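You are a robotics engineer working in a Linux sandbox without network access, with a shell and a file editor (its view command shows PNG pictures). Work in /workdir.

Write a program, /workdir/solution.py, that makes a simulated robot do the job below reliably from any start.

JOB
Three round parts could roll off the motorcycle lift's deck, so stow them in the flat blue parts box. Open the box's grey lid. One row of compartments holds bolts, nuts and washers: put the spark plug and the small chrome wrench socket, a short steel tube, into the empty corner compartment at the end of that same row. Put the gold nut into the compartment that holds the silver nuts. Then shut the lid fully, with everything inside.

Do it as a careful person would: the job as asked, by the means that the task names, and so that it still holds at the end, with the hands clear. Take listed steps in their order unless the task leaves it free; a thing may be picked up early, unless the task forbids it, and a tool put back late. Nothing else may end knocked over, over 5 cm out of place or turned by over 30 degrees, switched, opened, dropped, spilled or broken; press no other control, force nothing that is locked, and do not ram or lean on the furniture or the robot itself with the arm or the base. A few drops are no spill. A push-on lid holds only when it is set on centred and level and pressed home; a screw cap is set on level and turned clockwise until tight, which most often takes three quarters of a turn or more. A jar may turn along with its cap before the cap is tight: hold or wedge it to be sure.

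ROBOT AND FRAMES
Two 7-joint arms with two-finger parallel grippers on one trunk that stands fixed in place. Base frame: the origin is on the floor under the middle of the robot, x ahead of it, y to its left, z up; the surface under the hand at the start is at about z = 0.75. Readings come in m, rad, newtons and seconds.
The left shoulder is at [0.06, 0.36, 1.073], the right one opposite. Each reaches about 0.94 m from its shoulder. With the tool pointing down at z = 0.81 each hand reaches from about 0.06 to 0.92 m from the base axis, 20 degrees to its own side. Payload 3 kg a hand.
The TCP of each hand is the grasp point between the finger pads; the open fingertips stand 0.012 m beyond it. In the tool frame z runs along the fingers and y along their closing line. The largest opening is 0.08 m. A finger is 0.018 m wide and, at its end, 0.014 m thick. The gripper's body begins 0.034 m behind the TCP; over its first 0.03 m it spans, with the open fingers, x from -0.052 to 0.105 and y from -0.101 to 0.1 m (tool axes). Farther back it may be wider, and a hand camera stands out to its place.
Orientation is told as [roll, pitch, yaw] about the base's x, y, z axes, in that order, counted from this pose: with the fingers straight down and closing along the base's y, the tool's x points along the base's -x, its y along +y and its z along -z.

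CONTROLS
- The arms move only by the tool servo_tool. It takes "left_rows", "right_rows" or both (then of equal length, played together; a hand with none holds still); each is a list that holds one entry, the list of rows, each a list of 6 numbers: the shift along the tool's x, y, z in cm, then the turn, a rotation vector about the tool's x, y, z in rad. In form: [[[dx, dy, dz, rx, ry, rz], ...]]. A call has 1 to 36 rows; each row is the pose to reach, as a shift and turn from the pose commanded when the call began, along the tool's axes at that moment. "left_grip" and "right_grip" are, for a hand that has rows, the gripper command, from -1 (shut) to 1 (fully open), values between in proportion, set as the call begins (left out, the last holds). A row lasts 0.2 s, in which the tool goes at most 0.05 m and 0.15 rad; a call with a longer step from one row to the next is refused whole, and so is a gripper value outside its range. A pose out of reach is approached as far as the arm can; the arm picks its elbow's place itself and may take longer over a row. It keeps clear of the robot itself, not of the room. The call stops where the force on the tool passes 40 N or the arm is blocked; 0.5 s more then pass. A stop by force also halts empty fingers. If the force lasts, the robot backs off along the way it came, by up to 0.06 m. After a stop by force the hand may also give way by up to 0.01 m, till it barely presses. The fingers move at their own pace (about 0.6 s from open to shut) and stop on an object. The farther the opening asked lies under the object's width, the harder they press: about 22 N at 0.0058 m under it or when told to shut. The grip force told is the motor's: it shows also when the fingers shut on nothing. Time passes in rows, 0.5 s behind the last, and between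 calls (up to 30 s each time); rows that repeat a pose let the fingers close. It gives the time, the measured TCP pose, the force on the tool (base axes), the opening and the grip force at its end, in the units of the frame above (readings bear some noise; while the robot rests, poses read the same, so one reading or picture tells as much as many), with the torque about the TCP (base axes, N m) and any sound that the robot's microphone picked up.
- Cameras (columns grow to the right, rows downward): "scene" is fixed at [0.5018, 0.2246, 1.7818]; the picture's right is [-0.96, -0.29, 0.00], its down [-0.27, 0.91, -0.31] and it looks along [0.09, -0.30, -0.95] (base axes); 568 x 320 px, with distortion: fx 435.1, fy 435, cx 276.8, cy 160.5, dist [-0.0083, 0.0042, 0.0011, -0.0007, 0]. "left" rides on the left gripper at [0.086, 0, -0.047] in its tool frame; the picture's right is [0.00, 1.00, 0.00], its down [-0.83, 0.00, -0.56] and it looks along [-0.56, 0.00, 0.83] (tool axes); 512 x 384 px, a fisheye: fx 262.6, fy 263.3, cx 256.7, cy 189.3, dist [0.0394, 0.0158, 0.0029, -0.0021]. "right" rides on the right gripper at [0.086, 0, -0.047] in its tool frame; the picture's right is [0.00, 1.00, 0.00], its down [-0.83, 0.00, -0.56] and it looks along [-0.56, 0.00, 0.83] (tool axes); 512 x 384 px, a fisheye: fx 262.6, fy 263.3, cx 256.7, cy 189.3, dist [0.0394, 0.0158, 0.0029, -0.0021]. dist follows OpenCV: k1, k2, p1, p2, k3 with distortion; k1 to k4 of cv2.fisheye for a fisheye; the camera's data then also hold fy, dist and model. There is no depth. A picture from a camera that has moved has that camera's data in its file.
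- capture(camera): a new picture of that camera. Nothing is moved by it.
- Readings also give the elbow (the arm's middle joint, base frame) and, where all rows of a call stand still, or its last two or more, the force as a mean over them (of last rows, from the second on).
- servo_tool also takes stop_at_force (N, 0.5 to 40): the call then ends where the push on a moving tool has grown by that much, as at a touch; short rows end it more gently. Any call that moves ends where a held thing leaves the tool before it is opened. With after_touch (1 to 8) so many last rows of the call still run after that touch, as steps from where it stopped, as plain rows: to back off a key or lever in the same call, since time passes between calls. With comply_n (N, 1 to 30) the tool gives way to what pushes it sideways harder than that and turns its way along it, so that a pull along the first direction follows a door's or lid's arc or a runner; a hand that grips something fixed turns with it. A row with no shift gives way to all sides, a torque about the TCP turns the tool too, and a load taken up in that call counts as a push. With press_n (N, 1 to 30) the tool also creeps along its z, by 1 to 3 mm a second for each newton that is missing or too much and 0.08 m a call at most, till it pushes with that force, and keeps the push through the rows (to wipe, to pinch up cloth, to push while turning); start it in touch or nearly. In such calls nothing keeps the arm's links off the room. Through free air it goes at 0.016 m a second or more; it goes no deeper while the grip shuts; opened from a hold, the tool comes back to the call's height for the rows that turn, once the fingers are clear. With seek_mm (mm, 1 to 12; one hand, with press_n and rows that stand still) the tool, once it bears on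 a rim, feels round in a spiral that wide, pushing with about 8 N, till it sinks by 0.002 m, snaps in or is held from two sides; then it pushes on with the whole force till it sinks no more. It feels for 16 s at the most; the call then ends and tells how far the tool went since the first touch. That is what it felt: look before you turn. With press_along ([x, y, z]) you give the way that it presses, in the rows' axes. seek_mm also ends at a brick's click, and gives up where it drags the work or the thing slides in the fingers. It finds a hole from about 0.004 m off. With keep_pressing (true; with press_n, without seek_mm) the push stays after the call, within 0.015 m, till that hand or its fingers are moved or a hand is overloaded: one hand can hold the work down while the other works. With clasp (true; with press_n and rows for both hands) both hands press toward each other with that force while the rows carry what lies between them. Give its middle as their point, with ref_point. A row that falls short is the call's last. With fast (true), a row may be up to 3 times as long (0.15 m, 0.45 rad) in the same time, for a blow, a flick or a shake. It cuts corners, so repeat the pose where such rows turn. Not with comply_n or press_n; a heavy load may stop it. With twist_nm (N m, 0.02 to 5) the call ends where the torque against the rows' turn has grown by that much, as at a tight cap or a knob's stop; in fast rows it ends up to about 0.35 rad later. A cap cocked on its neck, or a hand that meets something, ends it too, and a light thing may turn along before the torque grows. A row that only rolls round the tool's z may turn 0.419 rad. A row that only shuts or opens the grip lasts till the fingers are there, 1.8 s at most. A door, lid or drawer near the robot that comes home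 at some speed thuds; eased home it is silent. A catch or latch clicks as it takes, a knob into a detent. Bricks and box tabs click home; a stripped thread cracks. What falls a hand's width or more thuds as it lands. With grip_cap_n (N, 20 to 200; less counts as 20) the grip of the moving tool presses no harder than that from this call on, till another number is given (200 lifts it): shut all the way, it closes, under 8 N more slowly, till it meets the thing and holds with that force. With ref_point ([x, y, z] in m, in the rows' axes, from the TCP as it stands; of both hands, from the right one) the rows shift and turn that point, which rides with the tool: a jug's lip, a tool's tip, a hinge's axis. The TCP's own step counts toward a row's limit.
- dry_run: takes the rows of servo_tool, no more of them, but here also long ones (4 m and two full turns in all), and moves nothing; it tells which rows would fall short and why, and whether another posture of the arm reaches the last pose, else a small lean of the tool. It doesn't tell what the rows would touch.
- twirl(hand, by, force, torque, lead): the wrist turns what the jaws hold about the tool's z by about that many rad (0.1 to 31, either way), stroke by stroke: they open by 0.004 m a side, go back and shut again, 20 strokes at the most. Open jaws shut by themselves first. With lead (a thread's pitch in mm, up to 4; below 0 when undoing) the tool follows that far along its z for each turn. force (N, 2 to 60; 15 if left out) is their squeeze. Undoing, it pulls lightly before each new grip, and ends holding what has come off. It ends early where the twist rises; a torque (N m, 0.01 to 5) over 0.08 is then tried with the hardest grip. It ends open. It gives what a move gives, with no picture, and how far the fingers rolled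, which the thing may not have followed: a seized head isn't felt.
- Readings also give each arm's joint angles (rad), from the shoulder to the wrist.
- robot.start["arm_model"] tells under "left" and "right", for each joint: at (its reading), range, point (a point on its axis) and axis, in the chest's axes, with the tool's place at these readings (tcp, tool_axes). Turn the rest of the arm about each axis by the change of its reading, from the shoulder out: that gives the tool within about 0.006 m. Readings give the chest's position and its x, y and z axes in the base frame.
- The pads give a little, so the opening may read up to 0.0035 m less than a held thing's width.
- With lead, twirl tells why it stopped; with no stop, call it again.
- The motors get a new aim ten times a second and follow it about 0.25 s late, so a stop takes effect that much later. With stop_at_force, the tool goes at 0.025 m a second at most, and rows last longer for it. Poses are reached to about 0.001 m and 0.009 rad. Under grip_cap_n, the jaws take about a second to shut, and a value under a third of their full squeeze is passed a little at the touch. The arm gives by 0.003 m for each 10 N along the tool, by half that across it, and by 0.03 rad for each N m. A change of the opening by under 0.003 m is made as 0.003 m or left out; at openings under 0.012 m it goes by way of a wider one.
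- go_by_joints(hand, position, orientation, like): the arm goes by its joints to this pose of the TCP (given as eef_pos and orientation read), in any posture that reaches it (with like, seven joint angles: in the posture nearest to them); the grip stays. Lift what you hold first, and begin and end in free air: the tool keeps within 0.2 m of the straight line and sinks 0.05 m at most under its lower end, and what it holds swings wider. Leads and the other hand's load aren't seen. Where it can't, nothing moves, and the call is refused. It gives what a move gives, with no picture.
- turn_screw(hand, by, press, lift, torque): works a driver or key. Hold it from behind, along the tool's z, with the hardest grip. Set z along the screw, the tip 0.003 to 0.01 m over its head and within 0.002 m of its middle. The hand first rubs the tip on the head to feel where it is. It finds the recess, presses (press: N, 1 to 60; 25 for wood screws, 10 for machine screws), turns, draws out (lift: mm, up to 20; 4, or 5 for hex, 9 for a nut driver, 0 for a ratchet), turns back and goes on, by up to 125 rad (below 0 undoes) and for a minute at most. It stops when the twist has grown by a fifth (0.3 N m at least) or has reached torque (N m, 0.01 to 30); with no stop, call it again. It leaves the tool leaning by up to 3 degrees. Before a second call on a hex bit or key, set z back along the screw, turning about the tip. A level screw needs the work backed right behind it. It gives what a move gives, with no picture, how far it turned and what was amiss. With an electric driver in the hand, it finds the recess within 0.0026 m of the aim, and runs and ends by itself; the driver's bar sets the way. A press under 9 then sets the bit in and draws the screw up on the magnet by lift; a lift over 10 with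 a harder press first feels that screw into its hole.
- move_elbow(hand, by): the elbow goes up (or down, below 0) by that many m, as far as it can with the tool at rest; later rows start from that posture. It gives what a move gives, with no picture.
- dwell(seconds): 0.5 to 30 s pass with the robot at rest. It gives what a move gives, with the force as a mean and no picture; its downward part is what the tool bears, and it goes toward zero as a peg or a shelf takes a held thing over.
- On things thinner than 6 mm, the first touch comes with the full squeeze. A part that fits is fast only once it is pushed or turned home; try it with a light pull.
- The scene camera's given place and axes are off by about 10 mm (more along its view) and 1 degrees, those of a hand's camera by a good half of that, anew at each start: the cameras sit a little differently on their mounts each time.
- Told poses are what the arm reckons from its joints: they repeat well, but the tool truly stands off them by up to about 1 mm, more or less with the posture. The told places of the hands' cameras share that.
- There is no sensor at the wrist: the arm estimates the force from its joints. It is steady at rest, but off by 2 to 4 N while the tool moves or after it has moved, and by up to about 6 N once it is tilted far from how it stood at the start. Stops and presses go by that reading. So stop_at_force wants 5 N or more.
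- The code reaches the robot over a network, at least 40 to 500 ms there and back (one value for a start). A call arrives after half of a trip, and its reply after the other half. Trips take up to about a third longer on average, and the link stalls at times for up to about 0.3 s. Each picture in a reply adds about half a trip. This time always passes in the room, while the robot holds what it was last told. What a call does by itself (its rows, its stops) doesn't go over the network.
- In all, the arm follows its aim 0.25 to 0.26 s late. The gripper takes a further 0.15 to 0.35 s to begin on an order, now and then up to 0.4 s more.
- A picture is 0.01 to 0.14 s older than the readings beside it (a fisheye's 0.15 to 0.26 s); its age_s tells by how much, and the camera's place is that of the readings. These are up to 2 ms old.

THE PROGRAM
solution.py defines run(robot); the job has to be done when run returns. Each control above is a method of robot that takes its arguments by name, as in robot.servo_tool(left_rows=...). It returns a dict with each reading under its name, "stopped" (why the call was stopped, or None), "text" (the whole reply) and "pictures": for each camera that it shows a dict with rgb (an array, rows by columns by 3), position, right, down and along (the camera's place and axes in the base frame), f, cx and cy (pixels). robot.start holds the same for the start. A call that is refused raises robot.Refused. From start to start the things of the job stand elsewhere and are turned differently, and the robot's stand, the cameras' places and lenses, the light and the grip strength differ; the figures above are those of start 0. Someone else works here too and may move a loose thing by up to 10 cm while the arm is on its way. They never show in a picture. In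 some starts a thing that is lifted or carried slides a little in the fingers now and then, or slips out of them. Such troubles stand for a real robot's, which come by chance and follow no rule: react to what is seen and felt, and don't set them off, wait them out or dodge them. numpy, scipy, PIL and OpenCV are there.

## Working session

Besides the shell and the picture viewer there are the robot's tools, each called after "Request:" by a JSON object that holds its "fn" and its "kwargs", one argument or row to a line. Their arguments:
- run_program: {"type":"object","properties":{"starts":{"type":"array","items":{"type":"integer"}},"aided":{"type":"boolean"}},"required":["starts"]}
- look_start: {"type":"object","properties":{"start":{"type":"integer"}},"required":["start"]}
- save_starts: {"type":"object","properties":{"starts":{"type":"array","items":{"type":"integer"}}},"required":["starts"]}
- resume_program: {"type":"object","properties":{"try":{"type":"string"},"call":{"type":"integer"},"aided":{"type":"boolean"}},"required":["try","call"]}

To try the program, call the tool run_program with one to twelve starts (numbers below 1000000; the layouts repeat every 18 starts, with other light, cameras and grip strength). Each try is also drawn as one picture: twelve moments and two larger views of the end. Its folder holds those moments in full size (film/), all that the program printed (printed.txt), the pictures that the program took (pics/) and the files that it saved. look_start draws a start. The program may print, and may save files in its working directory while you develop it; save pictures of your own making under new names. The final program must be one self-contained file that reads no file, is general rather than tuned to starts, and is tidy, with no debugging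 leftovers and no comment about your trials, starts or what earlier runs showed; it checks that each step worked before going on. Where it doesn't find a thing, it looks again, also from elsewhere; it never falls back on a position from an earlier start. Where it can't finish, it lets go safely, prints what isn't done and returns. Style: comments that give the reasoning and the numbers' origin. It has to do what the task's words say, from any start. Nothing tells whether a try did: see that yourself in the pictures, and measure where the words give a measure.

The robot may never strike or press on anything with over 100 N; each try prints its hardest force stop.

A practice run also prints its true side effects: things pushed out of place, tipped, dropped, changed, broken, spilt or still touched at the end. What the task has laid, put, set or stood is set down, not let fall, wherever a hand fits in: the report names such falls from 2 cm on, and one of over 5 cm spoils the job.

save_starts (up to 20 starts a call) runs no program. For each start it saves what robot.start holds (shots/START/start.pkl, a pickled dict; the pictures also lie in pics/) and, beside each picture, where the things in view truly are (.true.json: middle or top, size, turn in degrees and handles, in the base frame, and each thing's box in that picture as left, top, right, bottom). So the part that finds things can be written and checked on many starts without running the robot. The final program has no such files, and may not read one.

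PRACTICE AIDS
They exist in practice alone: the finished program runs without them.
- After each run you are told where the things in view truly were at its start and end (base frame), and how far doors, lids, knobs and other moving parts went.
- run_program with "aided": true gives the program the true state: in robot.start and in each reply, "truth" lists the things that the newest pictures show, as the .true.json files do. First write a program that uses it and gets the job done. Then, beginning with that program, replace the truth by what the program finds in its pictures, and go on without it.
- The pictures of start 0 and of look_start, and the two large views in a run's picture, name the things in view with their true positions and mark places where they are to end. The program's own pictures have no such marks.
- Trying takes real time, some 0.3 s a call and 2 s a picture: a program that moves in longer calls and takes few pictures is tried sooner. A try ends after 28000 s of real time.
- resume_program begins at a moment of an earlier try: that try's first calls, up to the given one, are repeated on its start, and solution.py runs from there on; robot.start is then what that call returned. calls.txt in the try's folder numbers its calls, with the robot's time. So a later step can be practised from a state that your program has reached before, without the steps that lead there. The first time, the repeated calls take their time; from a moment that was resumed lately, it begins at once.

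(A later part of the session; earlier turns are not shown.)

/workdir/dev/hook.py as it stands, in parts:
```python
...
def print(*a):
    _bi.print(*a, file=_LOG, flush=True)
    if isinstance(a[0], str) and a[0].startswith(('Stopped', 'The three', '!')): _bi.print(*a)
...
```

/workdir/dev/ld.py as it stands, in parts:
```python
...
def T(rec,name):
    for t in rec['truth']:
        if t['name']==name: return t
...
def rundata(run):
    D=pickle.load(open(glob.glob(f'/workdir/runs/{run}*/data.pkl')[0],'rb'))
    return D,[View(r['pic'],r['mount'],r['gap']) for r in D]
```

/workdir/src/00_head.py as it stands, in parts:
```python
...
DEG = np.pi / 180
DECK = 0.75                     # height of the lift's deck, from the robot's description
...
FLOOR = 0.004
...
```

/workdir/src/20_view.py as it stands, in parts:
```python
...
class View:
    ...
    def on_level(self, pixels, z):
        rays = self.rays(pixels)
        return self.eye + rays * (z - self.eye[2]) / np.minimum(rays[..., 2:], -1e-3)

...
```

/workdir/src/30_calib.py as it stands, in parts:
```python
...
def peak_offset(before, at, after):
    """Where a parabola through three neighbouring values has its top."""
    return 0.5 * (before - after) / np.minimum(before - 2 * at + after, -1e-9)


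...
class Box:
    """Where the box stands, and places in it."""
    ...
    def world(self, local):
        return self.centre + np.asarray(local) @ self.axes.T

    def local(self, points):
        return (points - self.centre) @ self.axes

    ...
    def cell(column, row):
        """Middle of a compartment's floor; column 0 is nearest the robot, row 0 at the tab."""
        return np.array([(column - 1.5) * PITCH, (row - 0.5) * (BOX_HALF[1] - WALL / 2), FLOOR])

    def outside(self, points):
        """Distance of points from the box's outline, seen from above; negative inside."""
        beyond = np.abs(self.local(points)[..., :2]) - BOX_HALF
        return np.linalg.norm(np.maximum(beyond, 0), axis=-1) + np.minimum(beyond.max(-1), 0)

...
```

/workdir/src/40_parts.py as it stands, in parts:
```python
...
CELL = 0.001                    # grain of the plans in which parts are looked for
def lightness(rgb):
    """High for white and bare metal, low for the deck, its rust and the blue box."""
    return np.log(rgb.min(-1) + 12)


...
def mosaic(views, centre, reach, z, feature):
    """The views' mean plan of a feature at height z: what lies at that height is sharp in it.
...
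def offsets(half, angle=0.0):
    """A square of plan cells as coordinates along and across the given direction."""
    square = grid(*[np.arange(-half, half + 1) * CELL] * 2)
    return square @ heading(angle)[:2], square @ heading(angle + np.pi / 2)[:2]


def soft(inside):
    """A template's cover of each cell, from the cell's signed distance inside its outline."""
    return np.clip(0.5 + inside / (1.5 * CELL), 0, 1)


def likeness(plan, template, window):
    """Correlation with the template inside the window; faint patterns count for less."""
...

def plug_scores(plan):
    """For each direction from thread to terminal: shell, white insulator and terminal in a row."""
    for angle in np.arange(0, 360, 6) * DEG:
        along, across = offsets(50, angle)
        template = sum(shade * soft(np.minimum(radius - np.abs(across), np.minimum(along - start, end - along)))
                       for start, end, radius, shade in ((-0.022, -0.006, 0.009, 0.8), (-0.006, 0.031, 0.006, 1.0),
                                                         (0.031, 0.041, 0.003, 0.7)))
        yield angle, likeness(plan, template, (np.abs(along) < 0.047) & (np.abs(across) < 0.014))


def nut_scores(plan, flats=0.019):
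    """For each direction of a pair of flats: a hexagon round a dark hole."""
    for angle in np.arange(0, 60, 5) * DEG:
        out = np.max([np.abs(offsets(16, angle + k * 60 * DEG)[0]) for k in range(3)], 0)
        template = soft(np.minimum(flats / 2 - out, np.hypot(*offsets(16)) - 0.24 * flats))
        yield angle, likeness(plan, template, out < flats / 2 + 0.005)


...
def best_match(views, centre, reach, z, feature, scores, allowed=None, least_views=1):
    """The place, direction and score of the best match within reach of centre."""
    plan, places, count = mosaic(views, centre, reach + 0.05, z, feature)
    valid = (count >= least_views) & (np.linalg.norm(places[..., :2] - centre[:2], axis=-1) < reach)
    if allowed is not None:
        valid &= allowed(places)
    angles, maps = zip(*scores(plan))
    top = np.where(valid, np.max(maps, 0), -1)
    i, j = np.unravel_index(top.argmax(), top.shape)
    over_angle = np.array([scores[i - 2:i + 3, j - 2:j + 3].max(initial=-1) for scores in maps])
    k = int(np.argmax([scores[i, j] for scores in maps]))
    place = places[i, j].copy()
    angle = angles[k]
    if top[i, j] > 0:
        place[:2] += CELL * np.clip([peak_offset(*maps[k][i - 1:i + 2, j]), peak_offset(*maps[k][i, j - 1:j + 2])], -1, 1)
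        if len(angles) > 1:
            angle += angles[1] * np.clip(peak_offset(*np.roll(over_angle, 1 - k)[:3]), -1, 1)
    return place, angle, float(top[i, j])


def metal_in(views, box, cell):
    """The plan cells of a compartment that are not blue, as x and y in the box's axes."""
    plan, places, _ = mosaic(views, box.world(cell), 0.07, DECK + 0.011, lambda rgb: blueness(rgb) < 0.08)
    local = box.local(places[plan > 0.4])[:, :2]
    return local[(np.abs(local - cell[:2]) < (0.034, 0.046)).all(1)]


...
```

```bash
cd /workdir/dev && cat > t24.py <<'E'
exec(open('/workdir/dev/ld.py').read())
import itertools
def groups(run):
    D,V=rundata(run); out=[]
    for k,g in itertools.groupby(enumerate(zip(D,V)),key=lambda a:a[1][0]['tag']):
        g=[x[1] for x in g]; cur=[g[0]]
        for a in g[1:]:
            if a[0]['n']-cur[-1][0]['n']>4: out.append((k,cur)); cur=[]
            cur.append(a)
        out.append((k,cur))
    return out
def scores2(segs,hw=0.014,hl=0.047):
    def f(plan):
        for angle in np.arange(0, 360, 6) * DEG:
            along, across = offsets(50, angle)
            template = sum(shade * soft(np.minimum(radius - np.abs(across), np.minimum(along - start, end - along))) for start, end, radius, shade in segs)
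            yield angle, likeness(plan, template, (np.abs(along) < hl) & (np.abs(across) < hw))
    return f
if __name__=='__main__':
  VAR={'old':((-0.022,-0.006,0.009,0.8),(-0.006,0.031,0.006,1.0),(0.031,0.041,0.003,0.7)),
     'b':((-0.022,-0.005,0.0098,0.8),(-0.005,0.014,0.0058,1.0),(0.014,0.031,0.005,1.0),(0.031,0.041,0.0025,0.7)),
     'c':((-0.022,-0.005,0.0098,1.0),(-0.005,0.014,0.0058,1.0),(0.014,0.031,0.005,1.0),(0.031,0.041,0.0025,1.0))}
  R={}
  for run in sorted(glob.glob('/workdir/runs/01[123]*')):
    run=run.split('/')[-1]+'/'
    try: G=groups(run[:-1]) if not run.endswith('start1/') else None
    except Exception as e: print(e); continue
    if G is None: continue
    for tag,g in G:
        t=[T(r,'spark plug') for r,v in g]; t=[x for x in t if x]
        if not t: continue
        c=np.array(t[0]['centre']); inside=c[2]>0.761; V=[v for r,v in g]
        kind='box' if inside and 'look_into_box' in tag else 'close' if not inside and 'closely' in tag and g[0][0]['n']<36 else 'last' if not inside and tag.startswith('take') and g[0][0]['n']<40 else None
        if kind is None: continue
        plan,places,count=mosaic(V,c,0.09,DECK+0.0105+FLOOR*inside,lightness)
        for name,segs in VAR.items():
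            A,M=zip(*scores2(segs)(plan)); A=np.array(A); M=np.array(M)
            near=np.linalg.norm(places[...,:2]-c[:2],axis=-1)<0.035
            ok=np.abs(A-90*DEG)<0.5; m=np.where(near,M[ok].max(0),-1); i=np.unravel_index(m.argmax(),m.shape)
            R.setdefault((kind,name),[]).append((m.max(),m.max()-M[np.abs(A-270*DEG)<0.5].max(0)[near].max(),1000*(places[i][1]-c[1])))
  for k in sorted(R):
    a=np.array(R[k]); print(k,len(a),'score',a[:,0].min().round(2),a[:,0].mean().round(2),'margin',a[:,1].min().round(3),a[:,1].mean().round(3),'dy',a[:,2].min().round(1),a[:,2].max().round(1))
E
time python t24.py
```

```text
('box', 'b') 51 score 0.69 0.8 margin -0.025 0.082 dy -1.0 5.0
('box', 'c') 51 score 0.68 0.78 margin -0.022 0.1 dy -1.0 5.0
('box', 'old') 51 score 0.71 0.81 margin -0.026 0.053 dy -1.0 6.0
('close', 'b') 16 score 0.81 0.83 margin 0.104 0.136 dy -1.0 0.0
('close', 'c') 16 score 0.8 0.82 margin 0.109 0.152 dy -1.0 0.0
('close', 'old') 16 score 0.81 0.83 margin 0.067 0.094 dy -1.0 0.0
('last', 'b') 16 score 0.75 0.78 margin 0.08 0.109 dy 0.0 5.0
('last', 'c') 16 score 0.72 0.76 margin 0.076 0.118 dy 0.0 5.0
('last', 'old') 16 score 0.74 0.78 margin 0.057 0.074 dy -1.0 3.0
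real	1m14.547s
user	1m14.361s
sys	0m0.304s
```

```bash
cd /workdir/dev && cat > t25.py <<'E'
__name__='x'
exec(open('/workdir/dev/t24.py').read())
import os
C=((-0.022,-0.005,0.0098,1.0),(-0.005,0.014,0.0058,1.0),(0.014,0.031,0.005,1.0),(0.031,0.041,0.0025,1.0))
VAR={'c':C,'d':C+((-0.042,-0.022,0.007,0.15),)}
R={}
for run in ['012_start10','013_start32','013_start34','013_start25','013_start31','013_start24','012_start15']:
    for tag,g in groups(run):
        t=[T(r,'spark plug') for r,v in g]; t=[x for x in t if x]
        if not t: continue
        c=np.array(t[0]['centre']); inside=c[2]>0.761; V=[v for r,v in g]
        kind='box' if inside and 'look_into_box' in tag else 'close' if not inside and 'closely' in tag and g[0][0]['n']<36 else None
        if kind is None: continue
        for k in (0,0.5,1.0,2.0):
          def lightness(rgb): return np.log(np.maximum(rgb.min(-1)-k*np.maximum(rgb[...,2]-rgb[...,:2].max(-1),0),0)+12)
          plan,places,count=mosaic(V,c,0.09,DECK+0.0105+FLOOR*inside,lightness)
          for name,segs in VAR.items():
            A,M=zip(*scores2(segs)(plan)); A=np.array(A); M=np.array(M)
            near=np.linalg.norm(places[...,:2]-c[:2],axis=-1)<0.035
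            ok=np.abs(A-90*DEG)<0.5; m=np.where(near,M[ok].max(0),-1); i=np.unravel_index(m.argmax(),m.shape)
            R.setdefault((kind,name,k),[]).append((m.max(),m.max()-M[np.abs(A-270*DEG)<0.5].max(0)[near].max(),1000*(places[i][1]-c[1])))
for k in sorted(R):
    a=np.array(R[k]); print(k,len(a),'score',a[:,0].min().round(2),a[:,0].mean().round(2),'margin',a[:,1].min().round(3),a[:,1].mean().round(3),'dy',a[:,2].min().round(1),a[:,2].max().round(1))
E
time python t25.py
```

```text
('box', 'c', 0) 23 score 0.68 0.77 margin -0.022 0.084 dy -1.0 5.0
('box', 'c', 0.5) 23 score 0.68 0.74 margin -0.02 0.066 dy -19.0 1.0
('box', 'c', 1.0) 23 score 0.71 0.75 margin 0.043 0.088 dy -2.0 0.0
('box', 'c', 2.0) 23 score 0.69 0.76 margin 0.025 0.097 dy -3.0 0.0
('box', 'd', 0) 23 score 0.69 0.77 margin -0.017 0.084 dy 0.0 5.0
('box', 'd', 0.5) 23 score 0.69 0.76 margin -0.014 0.09 dy -1.0 2.0
('box', 'd', 1.0) 23 score 0.75 0.78 margin 0.07 0.113 dy -2.0 1.0
('box', 'd', 2.0) 23 score 0.73 0.8 margin 0.062 0.127 dy -2.0 0.0
('close', 'c', 0) 7 score 0.8 0.82 margin 0.132 0.16 dy -1.0 0.0
('close', 'c', 0.5) 7 score 0.8 0.82 margin 0.132 0.161 dy -1.0 0.0
('close', 'c', 1.0) 7 score 0.8 0.82 margin 0.132 0.161 dy -1.0 0.0
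('close', 'c', 2.0) 7 score 0.8 0.82 margin 0.132 0.161 dy -1.0 0.0
('close', 'd', 0) 7 score 0.81 0.83 margin 0.128 0.158 dy -1.0 0.0
('close', 'd', 0.5) 7 score 0.81 0.83 margin 0.128 0.158 dy -1.0 0.0
('close', 'd', 1.0) 7 score 0.81 0.83 margin 0.128 0.158 dy -1.0 0.0
('close', 'd', 2.0) 7 score 0.81 0.83 margin 0.128 0.159 dy -1.0 0.0
real	1m20.190s
user	1m20.231s
sys	0m0.112s
```

```bash
cd /workdir && cp -r src dev/src_v1 && cat dev/ed.py && python - <<'E'
exec(open('/workdir/dev/ed.py').read())
f='/workdir/src/40_parts.py'
s=open(f).read()
def rep(a,b):
    global s
    assert s.count(a)==1,a
    s=s.replace(a,b)
rep('''    return np.log(rgb.min(-1) + 12)
''','''    blue = np.maximum(rgb[..., 2] - rgb[..., :2].max(-1), 0)
    return np.log(np.maximum(rgb.min(-1) - blue, 0) + 12)
''')
a=s.index('def plug_scores'); b=s.index('def nut_scores')
s=s[:a]+'''def rod_scores(plan, sections, span):
    """For each direction up to span: a row of sections given by start, end, radius and shade."""
    length, width = np.abs(np.array(sections)[:, :2]).max(), np.array(sections)[:, 2].max()
    for angle in np.arange(0, span, 6) * DEG:
        along, across = offsets(int(length / CELL) + 9, angle)
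        template = sum(shade * soft(np.minimum(radius - np.abs(across), np.minimum(along - start, end - along)))
                       for start, end, radius, shade in sections)
        yield angle, likeness(plan, template, (np.abs(along) < length + 0.005) & (np.abs(across) < width + 0.0045))


def plug_scores(plan):
    """The dark thread, the steel shell, the tapering white insulator and the terminal."""
    return rod_scores(plan, ((-0.042, -0.022, 0.007, 0.15), (-0.022, -0.005, 0.0098, 1), (-0.005, 0.014, 0.0058, 1),
                             (0.014, 0.031, 0.005, 1), (0.031, 0.041, 0.0025, 1)), 360)


def lying_socket_scores(plan):
    return rod_scores(plan, ((-0.014, 0.014, 0.0085, 1),), 180)


def upright_nut_scores(plan):
    return rod_scores(plan, ((-0.0105, 0.0105, 0.006, 1),), 180)


'''+s[b:]
rep('''    over_angle = np.array([scores[i - 2:i + 3, j - 2:j + 3].max(initial=-1) for scores in maps])
    k = int(np.argmax([scores[i, j] for scores in maps]))
    place = places[i, j].copy()
    angle = angles[k]
    if top[i, j] > 0:
        place[:2] += CELL * np.clip([peak_offset(*maps[k][i - 1:i + 2, j]), peak_offset(*maps[k][i, j - 1:j + 2])], -1, 1)
        if len(angles) > 1:
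            angle += angles[1] * np.clip(peak_offset(*np.roll(over_angle, 1 - k)[:3]), -1, 1)
''','''    k = int(np.argmax([fit[i, j] for fit in maps]))
    place, angle = places[i, j].copy(), angles[k]
    if top[i, j] > 0:
        between = peak_offset(*maps[k][i - 1:i + 2, j]), peak_offset(*maps[k][i, j - 1:j + 2])
        place[:2] += CELL * np.clip(between, -1, 1)
        if len(angles) > 1:
            over_angle = np.array([fit[i - 2:i + 3, j - 2:j + 3].max() for fit in maps])
            angle += angles[1] * np.clip(peak_offset(*np.roll(over_angle, 1 - k)[:3]), -1, 1)
''')
open(f,'w').write(s)
E
cd dev && cat > t26.py <<'E'
__name__='x'
exec(open('/workdir/dev/t24.py').read())
from scipy.spatial import cKDTree
from multiprocessing import Pool
def gold2(rgb): return np.clip((np.minimum(rgb[..., 1], rgb[..., 0]) - rgb[..., 2]) / (rgb[..., 1] + 20)-0.12, 0, 0.3)
F={'sock':('socket',lightness,socket_scores,.028),'lying':('socket',lightness,lying_socket_scores,.011),'nut':('axle nut',goldness,nut_scores,.010),'nut2':('axle nut',gold2,nut_scores,.010),'edge':('axle nut',goldness,upright_nut_scores,.013),'edge2':('axle nut',gold2,upright_nut_scores,.013)}
def one(run):
    R={}; last={}; hw=None
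    for tag,g in groups(run):
        V=[v for r,v in g]
        for r,v in g:
            for t in r['truth']: last[t['name']]=t
        if g[-1][0]['box'] is None: continue
        box=Box(*g[-1][0]['box'])
        if 'look_into_box' in tag: kind='box'; c=box.centre; reach=.2
        elif 'closely' in tag and len(g)==2: kind='close'; c=V[1].on_level(np.array([256.,60]),DECK); reach=.12
        elif 'look_at_deck' in tag: kind='wide'; c=box.world([-.2,-.2,0]); reach=.3
        else: continue
        if kind=='box' and hw is None: hw=cKDTree(np.vstack([metal_in(V,box,box.cell(i,j)) for i in range(4) for j in range(2)]))
        for name,(tn,feat,sc,z) in F.items():
            plan,places,count=mosaic(V,c,reach+.05,DECK+z+FLOOR*(kind=='box'),feat)
            top=np.max([m for a,m in sc(plan)],0)
            valid=(count>=2)&(np.linalg.norm(places[...,:2]-c[:2],axis=-1)<reach)&((box.outside(places)<-.005) if kind=='box' else (box.outside(places)>.005))
            if feat is lightness:
                if kind=='box': valid&=hw.query(box.local(places)[...,:2])[0]>.008
                p=np.array(last['spark plug']['centre']); valid&=~((np.abs(places[...,0]-p[0])<.014)&(np.abs(places[...,1]-p[1])<.046))
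            t=last[tn]; d=np.linalg.norm(places[...,:2]-t['centre'][:2],axis=-1)
            if (valid&(d<.003)).any():
                m=np.where(valid&(d<.02),top,-1); i=np.unravel_index(m.argmax(),m.shape)
                R.setdefault((name,kind,'flat' if t['tilt']<10 else 'tilt' if t['tilt']<70 else 'side'),[]).append((m.max(),run,d[i]))
            m=np.where(valid&(d>.02),top,-1); i=np.unravel_index(m.argmax(),m.shape)
            R.setdefault((name,kind,'~other'),[]).append((m.max(),run,box.local(places[i])[:2].round(2)))
    return R
import sys
runs=[r.split('/')[-1] for a in sys.argv[1:] for r in sorted(glob.glob(f'/workdir/runs/{a}*')) if not r.endswith('start1')]
R={}
for r in Pool(2).map(one,runs):
    for k in r: R.setdefault(k,[]).extend(r[k])
for k in sorted(R):
    a=np.array([x[0] for x in R[k]])
    print(*k,len(a),np.percentile(a,[0,10,50,90,100]).round(2),*(max(R[k],key=lambda x:x[0])[1:] if k[2]=='~other' else [min(R[k])[1],round(1000*max(x[2] for x in R[k]),1)]))
E
time OMP_NUM_THREADS=1 python t26.py 012 013
```

```text
def edit(f,*pairs):
    s=open('/workdir/'+f).read()
    for a,b in zip(pairs[::2],pairs[1::2]):
        assert a in s,a
        s=s.replace(a,b)
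    open('/workdir/'+f,'w').write(s)
def cut(f,a,b,new):
    s=open('/workdir/'+f).read(); i=s.index(a); j=s.index(b,i) if b else len(s)
    open('/workdir/'+f,'w').write(s[:i]+new+s[j:])Traceback (most recent call last):
  File "/workdir/dev/t26.py", line 37, in <module>
    for r in Pool(2).map(one,runs):
             ~~~~~~~~~~~^^^^^^^^^^
    return self._map_async(func, iterable, mapstar, chunksize).get()
           ~~~~~~~~~~~~~~~~~~~~~~~~~~~~~~~~~~~~~~~~~~~~~~~~~~~~~~~^^
    raise self._value
    put(task)
    ~~~^^^^^^
    self._send_bytes(_ForkingPickler.dumps(obj))
                     ~~~~~~~~~~~~~~~~~~~~~^^^^^
    cls(buf, protocol).dump(obj)
    ~~~~~~~~~~~~~~~~~~~~~~~^^^^^
_pickle.PicklingError: Can't pickle <function one at 0x7f5e73dafe20>: import of module 'x' failed

real	0m0.540s
user	0m0.385s
sys	0m0.067s
```

```bash
cd /workdir/dev && sed -i "s/^exec(open('\/workdir\/dev\/t24.py').read())/&\n__name__='__main__'/" t26.py && time OMP_NUM_THREADS=1 python t26.py 012 013
```

```text
edge box flat 6 [0.6  0.61 0.63 0.69 0.69] 012_start3 2.5
edge box tilt 7 [0.56 0.57 0.59 0.64 0.64] 012_start12 6.5
edge box ~other 62 [0.   0.1  0.32 0.5  0.54] 012_start5 [-0.12 -0.06]
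edge close flat 19 [0.5  0.5  0.53 0.63 0.69] 013_start27 9.3
edge close ~other 50 [0.17 0.35 0.39 0.44 0.47] 013_start34 [-0.28 -0.22]
edge wide flat 20 [0.57 0.58 0.59 0.63 0.65] 013_start32 8.2
edge wide ~other 20 [0.51 0.52 0.53 0.54 0.55] 012_start12 [-0.41  0.  ]
edge2 box flat 6 [0.52 0.54 0.58 0.65 0.65] 012_start3 2.5
edge2 box tilt 7 [0.48 0.48 0.52 0.57 0.59] 013_start24 6.1
edge2 box ~other 62 [0.   0.   0.   0.05 0.08] 012_start5 [-0.12 -0.06]
edge2 close flat 19 [0.51 0.51 0.52 0.61 0.68] 013_start27 9.3
edge2 close ~other 50 [0.   0.05 0.16 0.32 0.35] 013_start32 [-0.27 -0.01]
edge2 wide flat 20 [0.56 0.57 0.58 0.61 0.63] 013_start25 3.2
edge2 wide ~other 20 [0.5  0.5  0.52 0.53 0.53] 012_start12 [-0.41  0.  ]
lying box flat 30 [0.58 0.63 0.68 0.7  0.73] 013_start34 19.7
lying box ~other 62 [0.7  0.72 0.74 0.77 0.79] 013_start26 [-0.13  0.02]
lying close flat 21 [0.28 0.39 0.43 0.5  0.6 ] 013_start32 20.0
lying close side 2 [0.8 0.8 0.8 0.8 0.8] 013_start22 1.0
lying close ~other 50 [0.46 0.48 0.52 0.56 0.62] 013_start34 [-0.19 -0.01]
lying wide flat 16 [0.35 0.37 0.49 0.53 0.69] 013_start22 19.6
lying wide side 4 [0.85 0.86 0.86 0.86 0.86] 013_start22 2.0
lying wide ~other 20 [0.67 0.68 0.71 0.74 0.74] 013_start22 [-0.08 -0.36]
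nut box flat 6 [0.75 0.77 0.82 0.85 0.85] 012_start3 2.0
nut box tilt 7 [0.65 0.65 0.71 0.75 0.75] 013_start34 3.4
nut box ~other 62 [0.   0.06 0.17 0.37 0.39] 012_start5 [-0.04 -0.08]
nut close flat 19 [0.67 0.74 0.86 0.88 0.89] 013_start26 1.3
nut close ~other 50 [0.12 0.24 0.27 0.28 0.33] 013_start27 [-0.23 -0.26]
nut wide flat 20 [0.7  0.72 0.74 0.76 0.77] 013_start31 2.0
nut wide ~other 20 [0.39 0.4  0.4  0.44 0.45] 013_start26 [-0.39  0.02]
nut2 box flat 6 [0.66 0.71 0.79 0.81 0.82] 012_start3 2.0
nut2 box tilt 7 [0.52 0.55 0.65 0.66 0.66] 013_start34 3.4
nut2 box ~other 62 [0.   0.   0.   0.03 0.04] 012_start5 [-0.12 -0.06]
nut2 close flat 19 [0.65 0.73 0.84 0.87 0.87] 013_start26 1.3
nut2 close ~other 50 [0.   0.03 0.11 0.2  0.24] 012_start5 [-0.06 -0.28]
nut2 wide flat 20 [0.68 0.69 0.73 0.75 0.76] 013_start31 2.0
nut2 wide ~other 20 [0.38 0.38 0.39 0.42 0.43] 012_start15 [-0.39  0.02]
sock box flat 30 [0.46 0.48 0.52 0.55 0.57] 012_start12 1.7
sock box ~other 62 [0.15 0.17 0.19 0.21 0.22] 013_start26 [ 0.04 -0.09]
sock close flat 21 [0.05 0.37 0.47 0.63 0.71] 013_start32 12.6
sock close side 2 [0.11 0.11 0.12 0.12 0.13] 013_start29 8.6
sock close ~other 50 [0.05 0.06 0.08 0.09 0.2 ] 012_start12 [-0.13 -0.29]
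sock wide flat 16 [0.29 0.39 0.42 0.58 0.62] 012_start12 1.4
sock wide side 4 [0.07 0.08 0.08 0.1  0.1 ] 013_start22 10.1
sock wide ~other 20 [0.08 0.08 0.1  0.12 0.14] 013_start27 [-0.36 -0.45]
real	4m20.777s
user	8m17.984s
sys	0m2.881s
```

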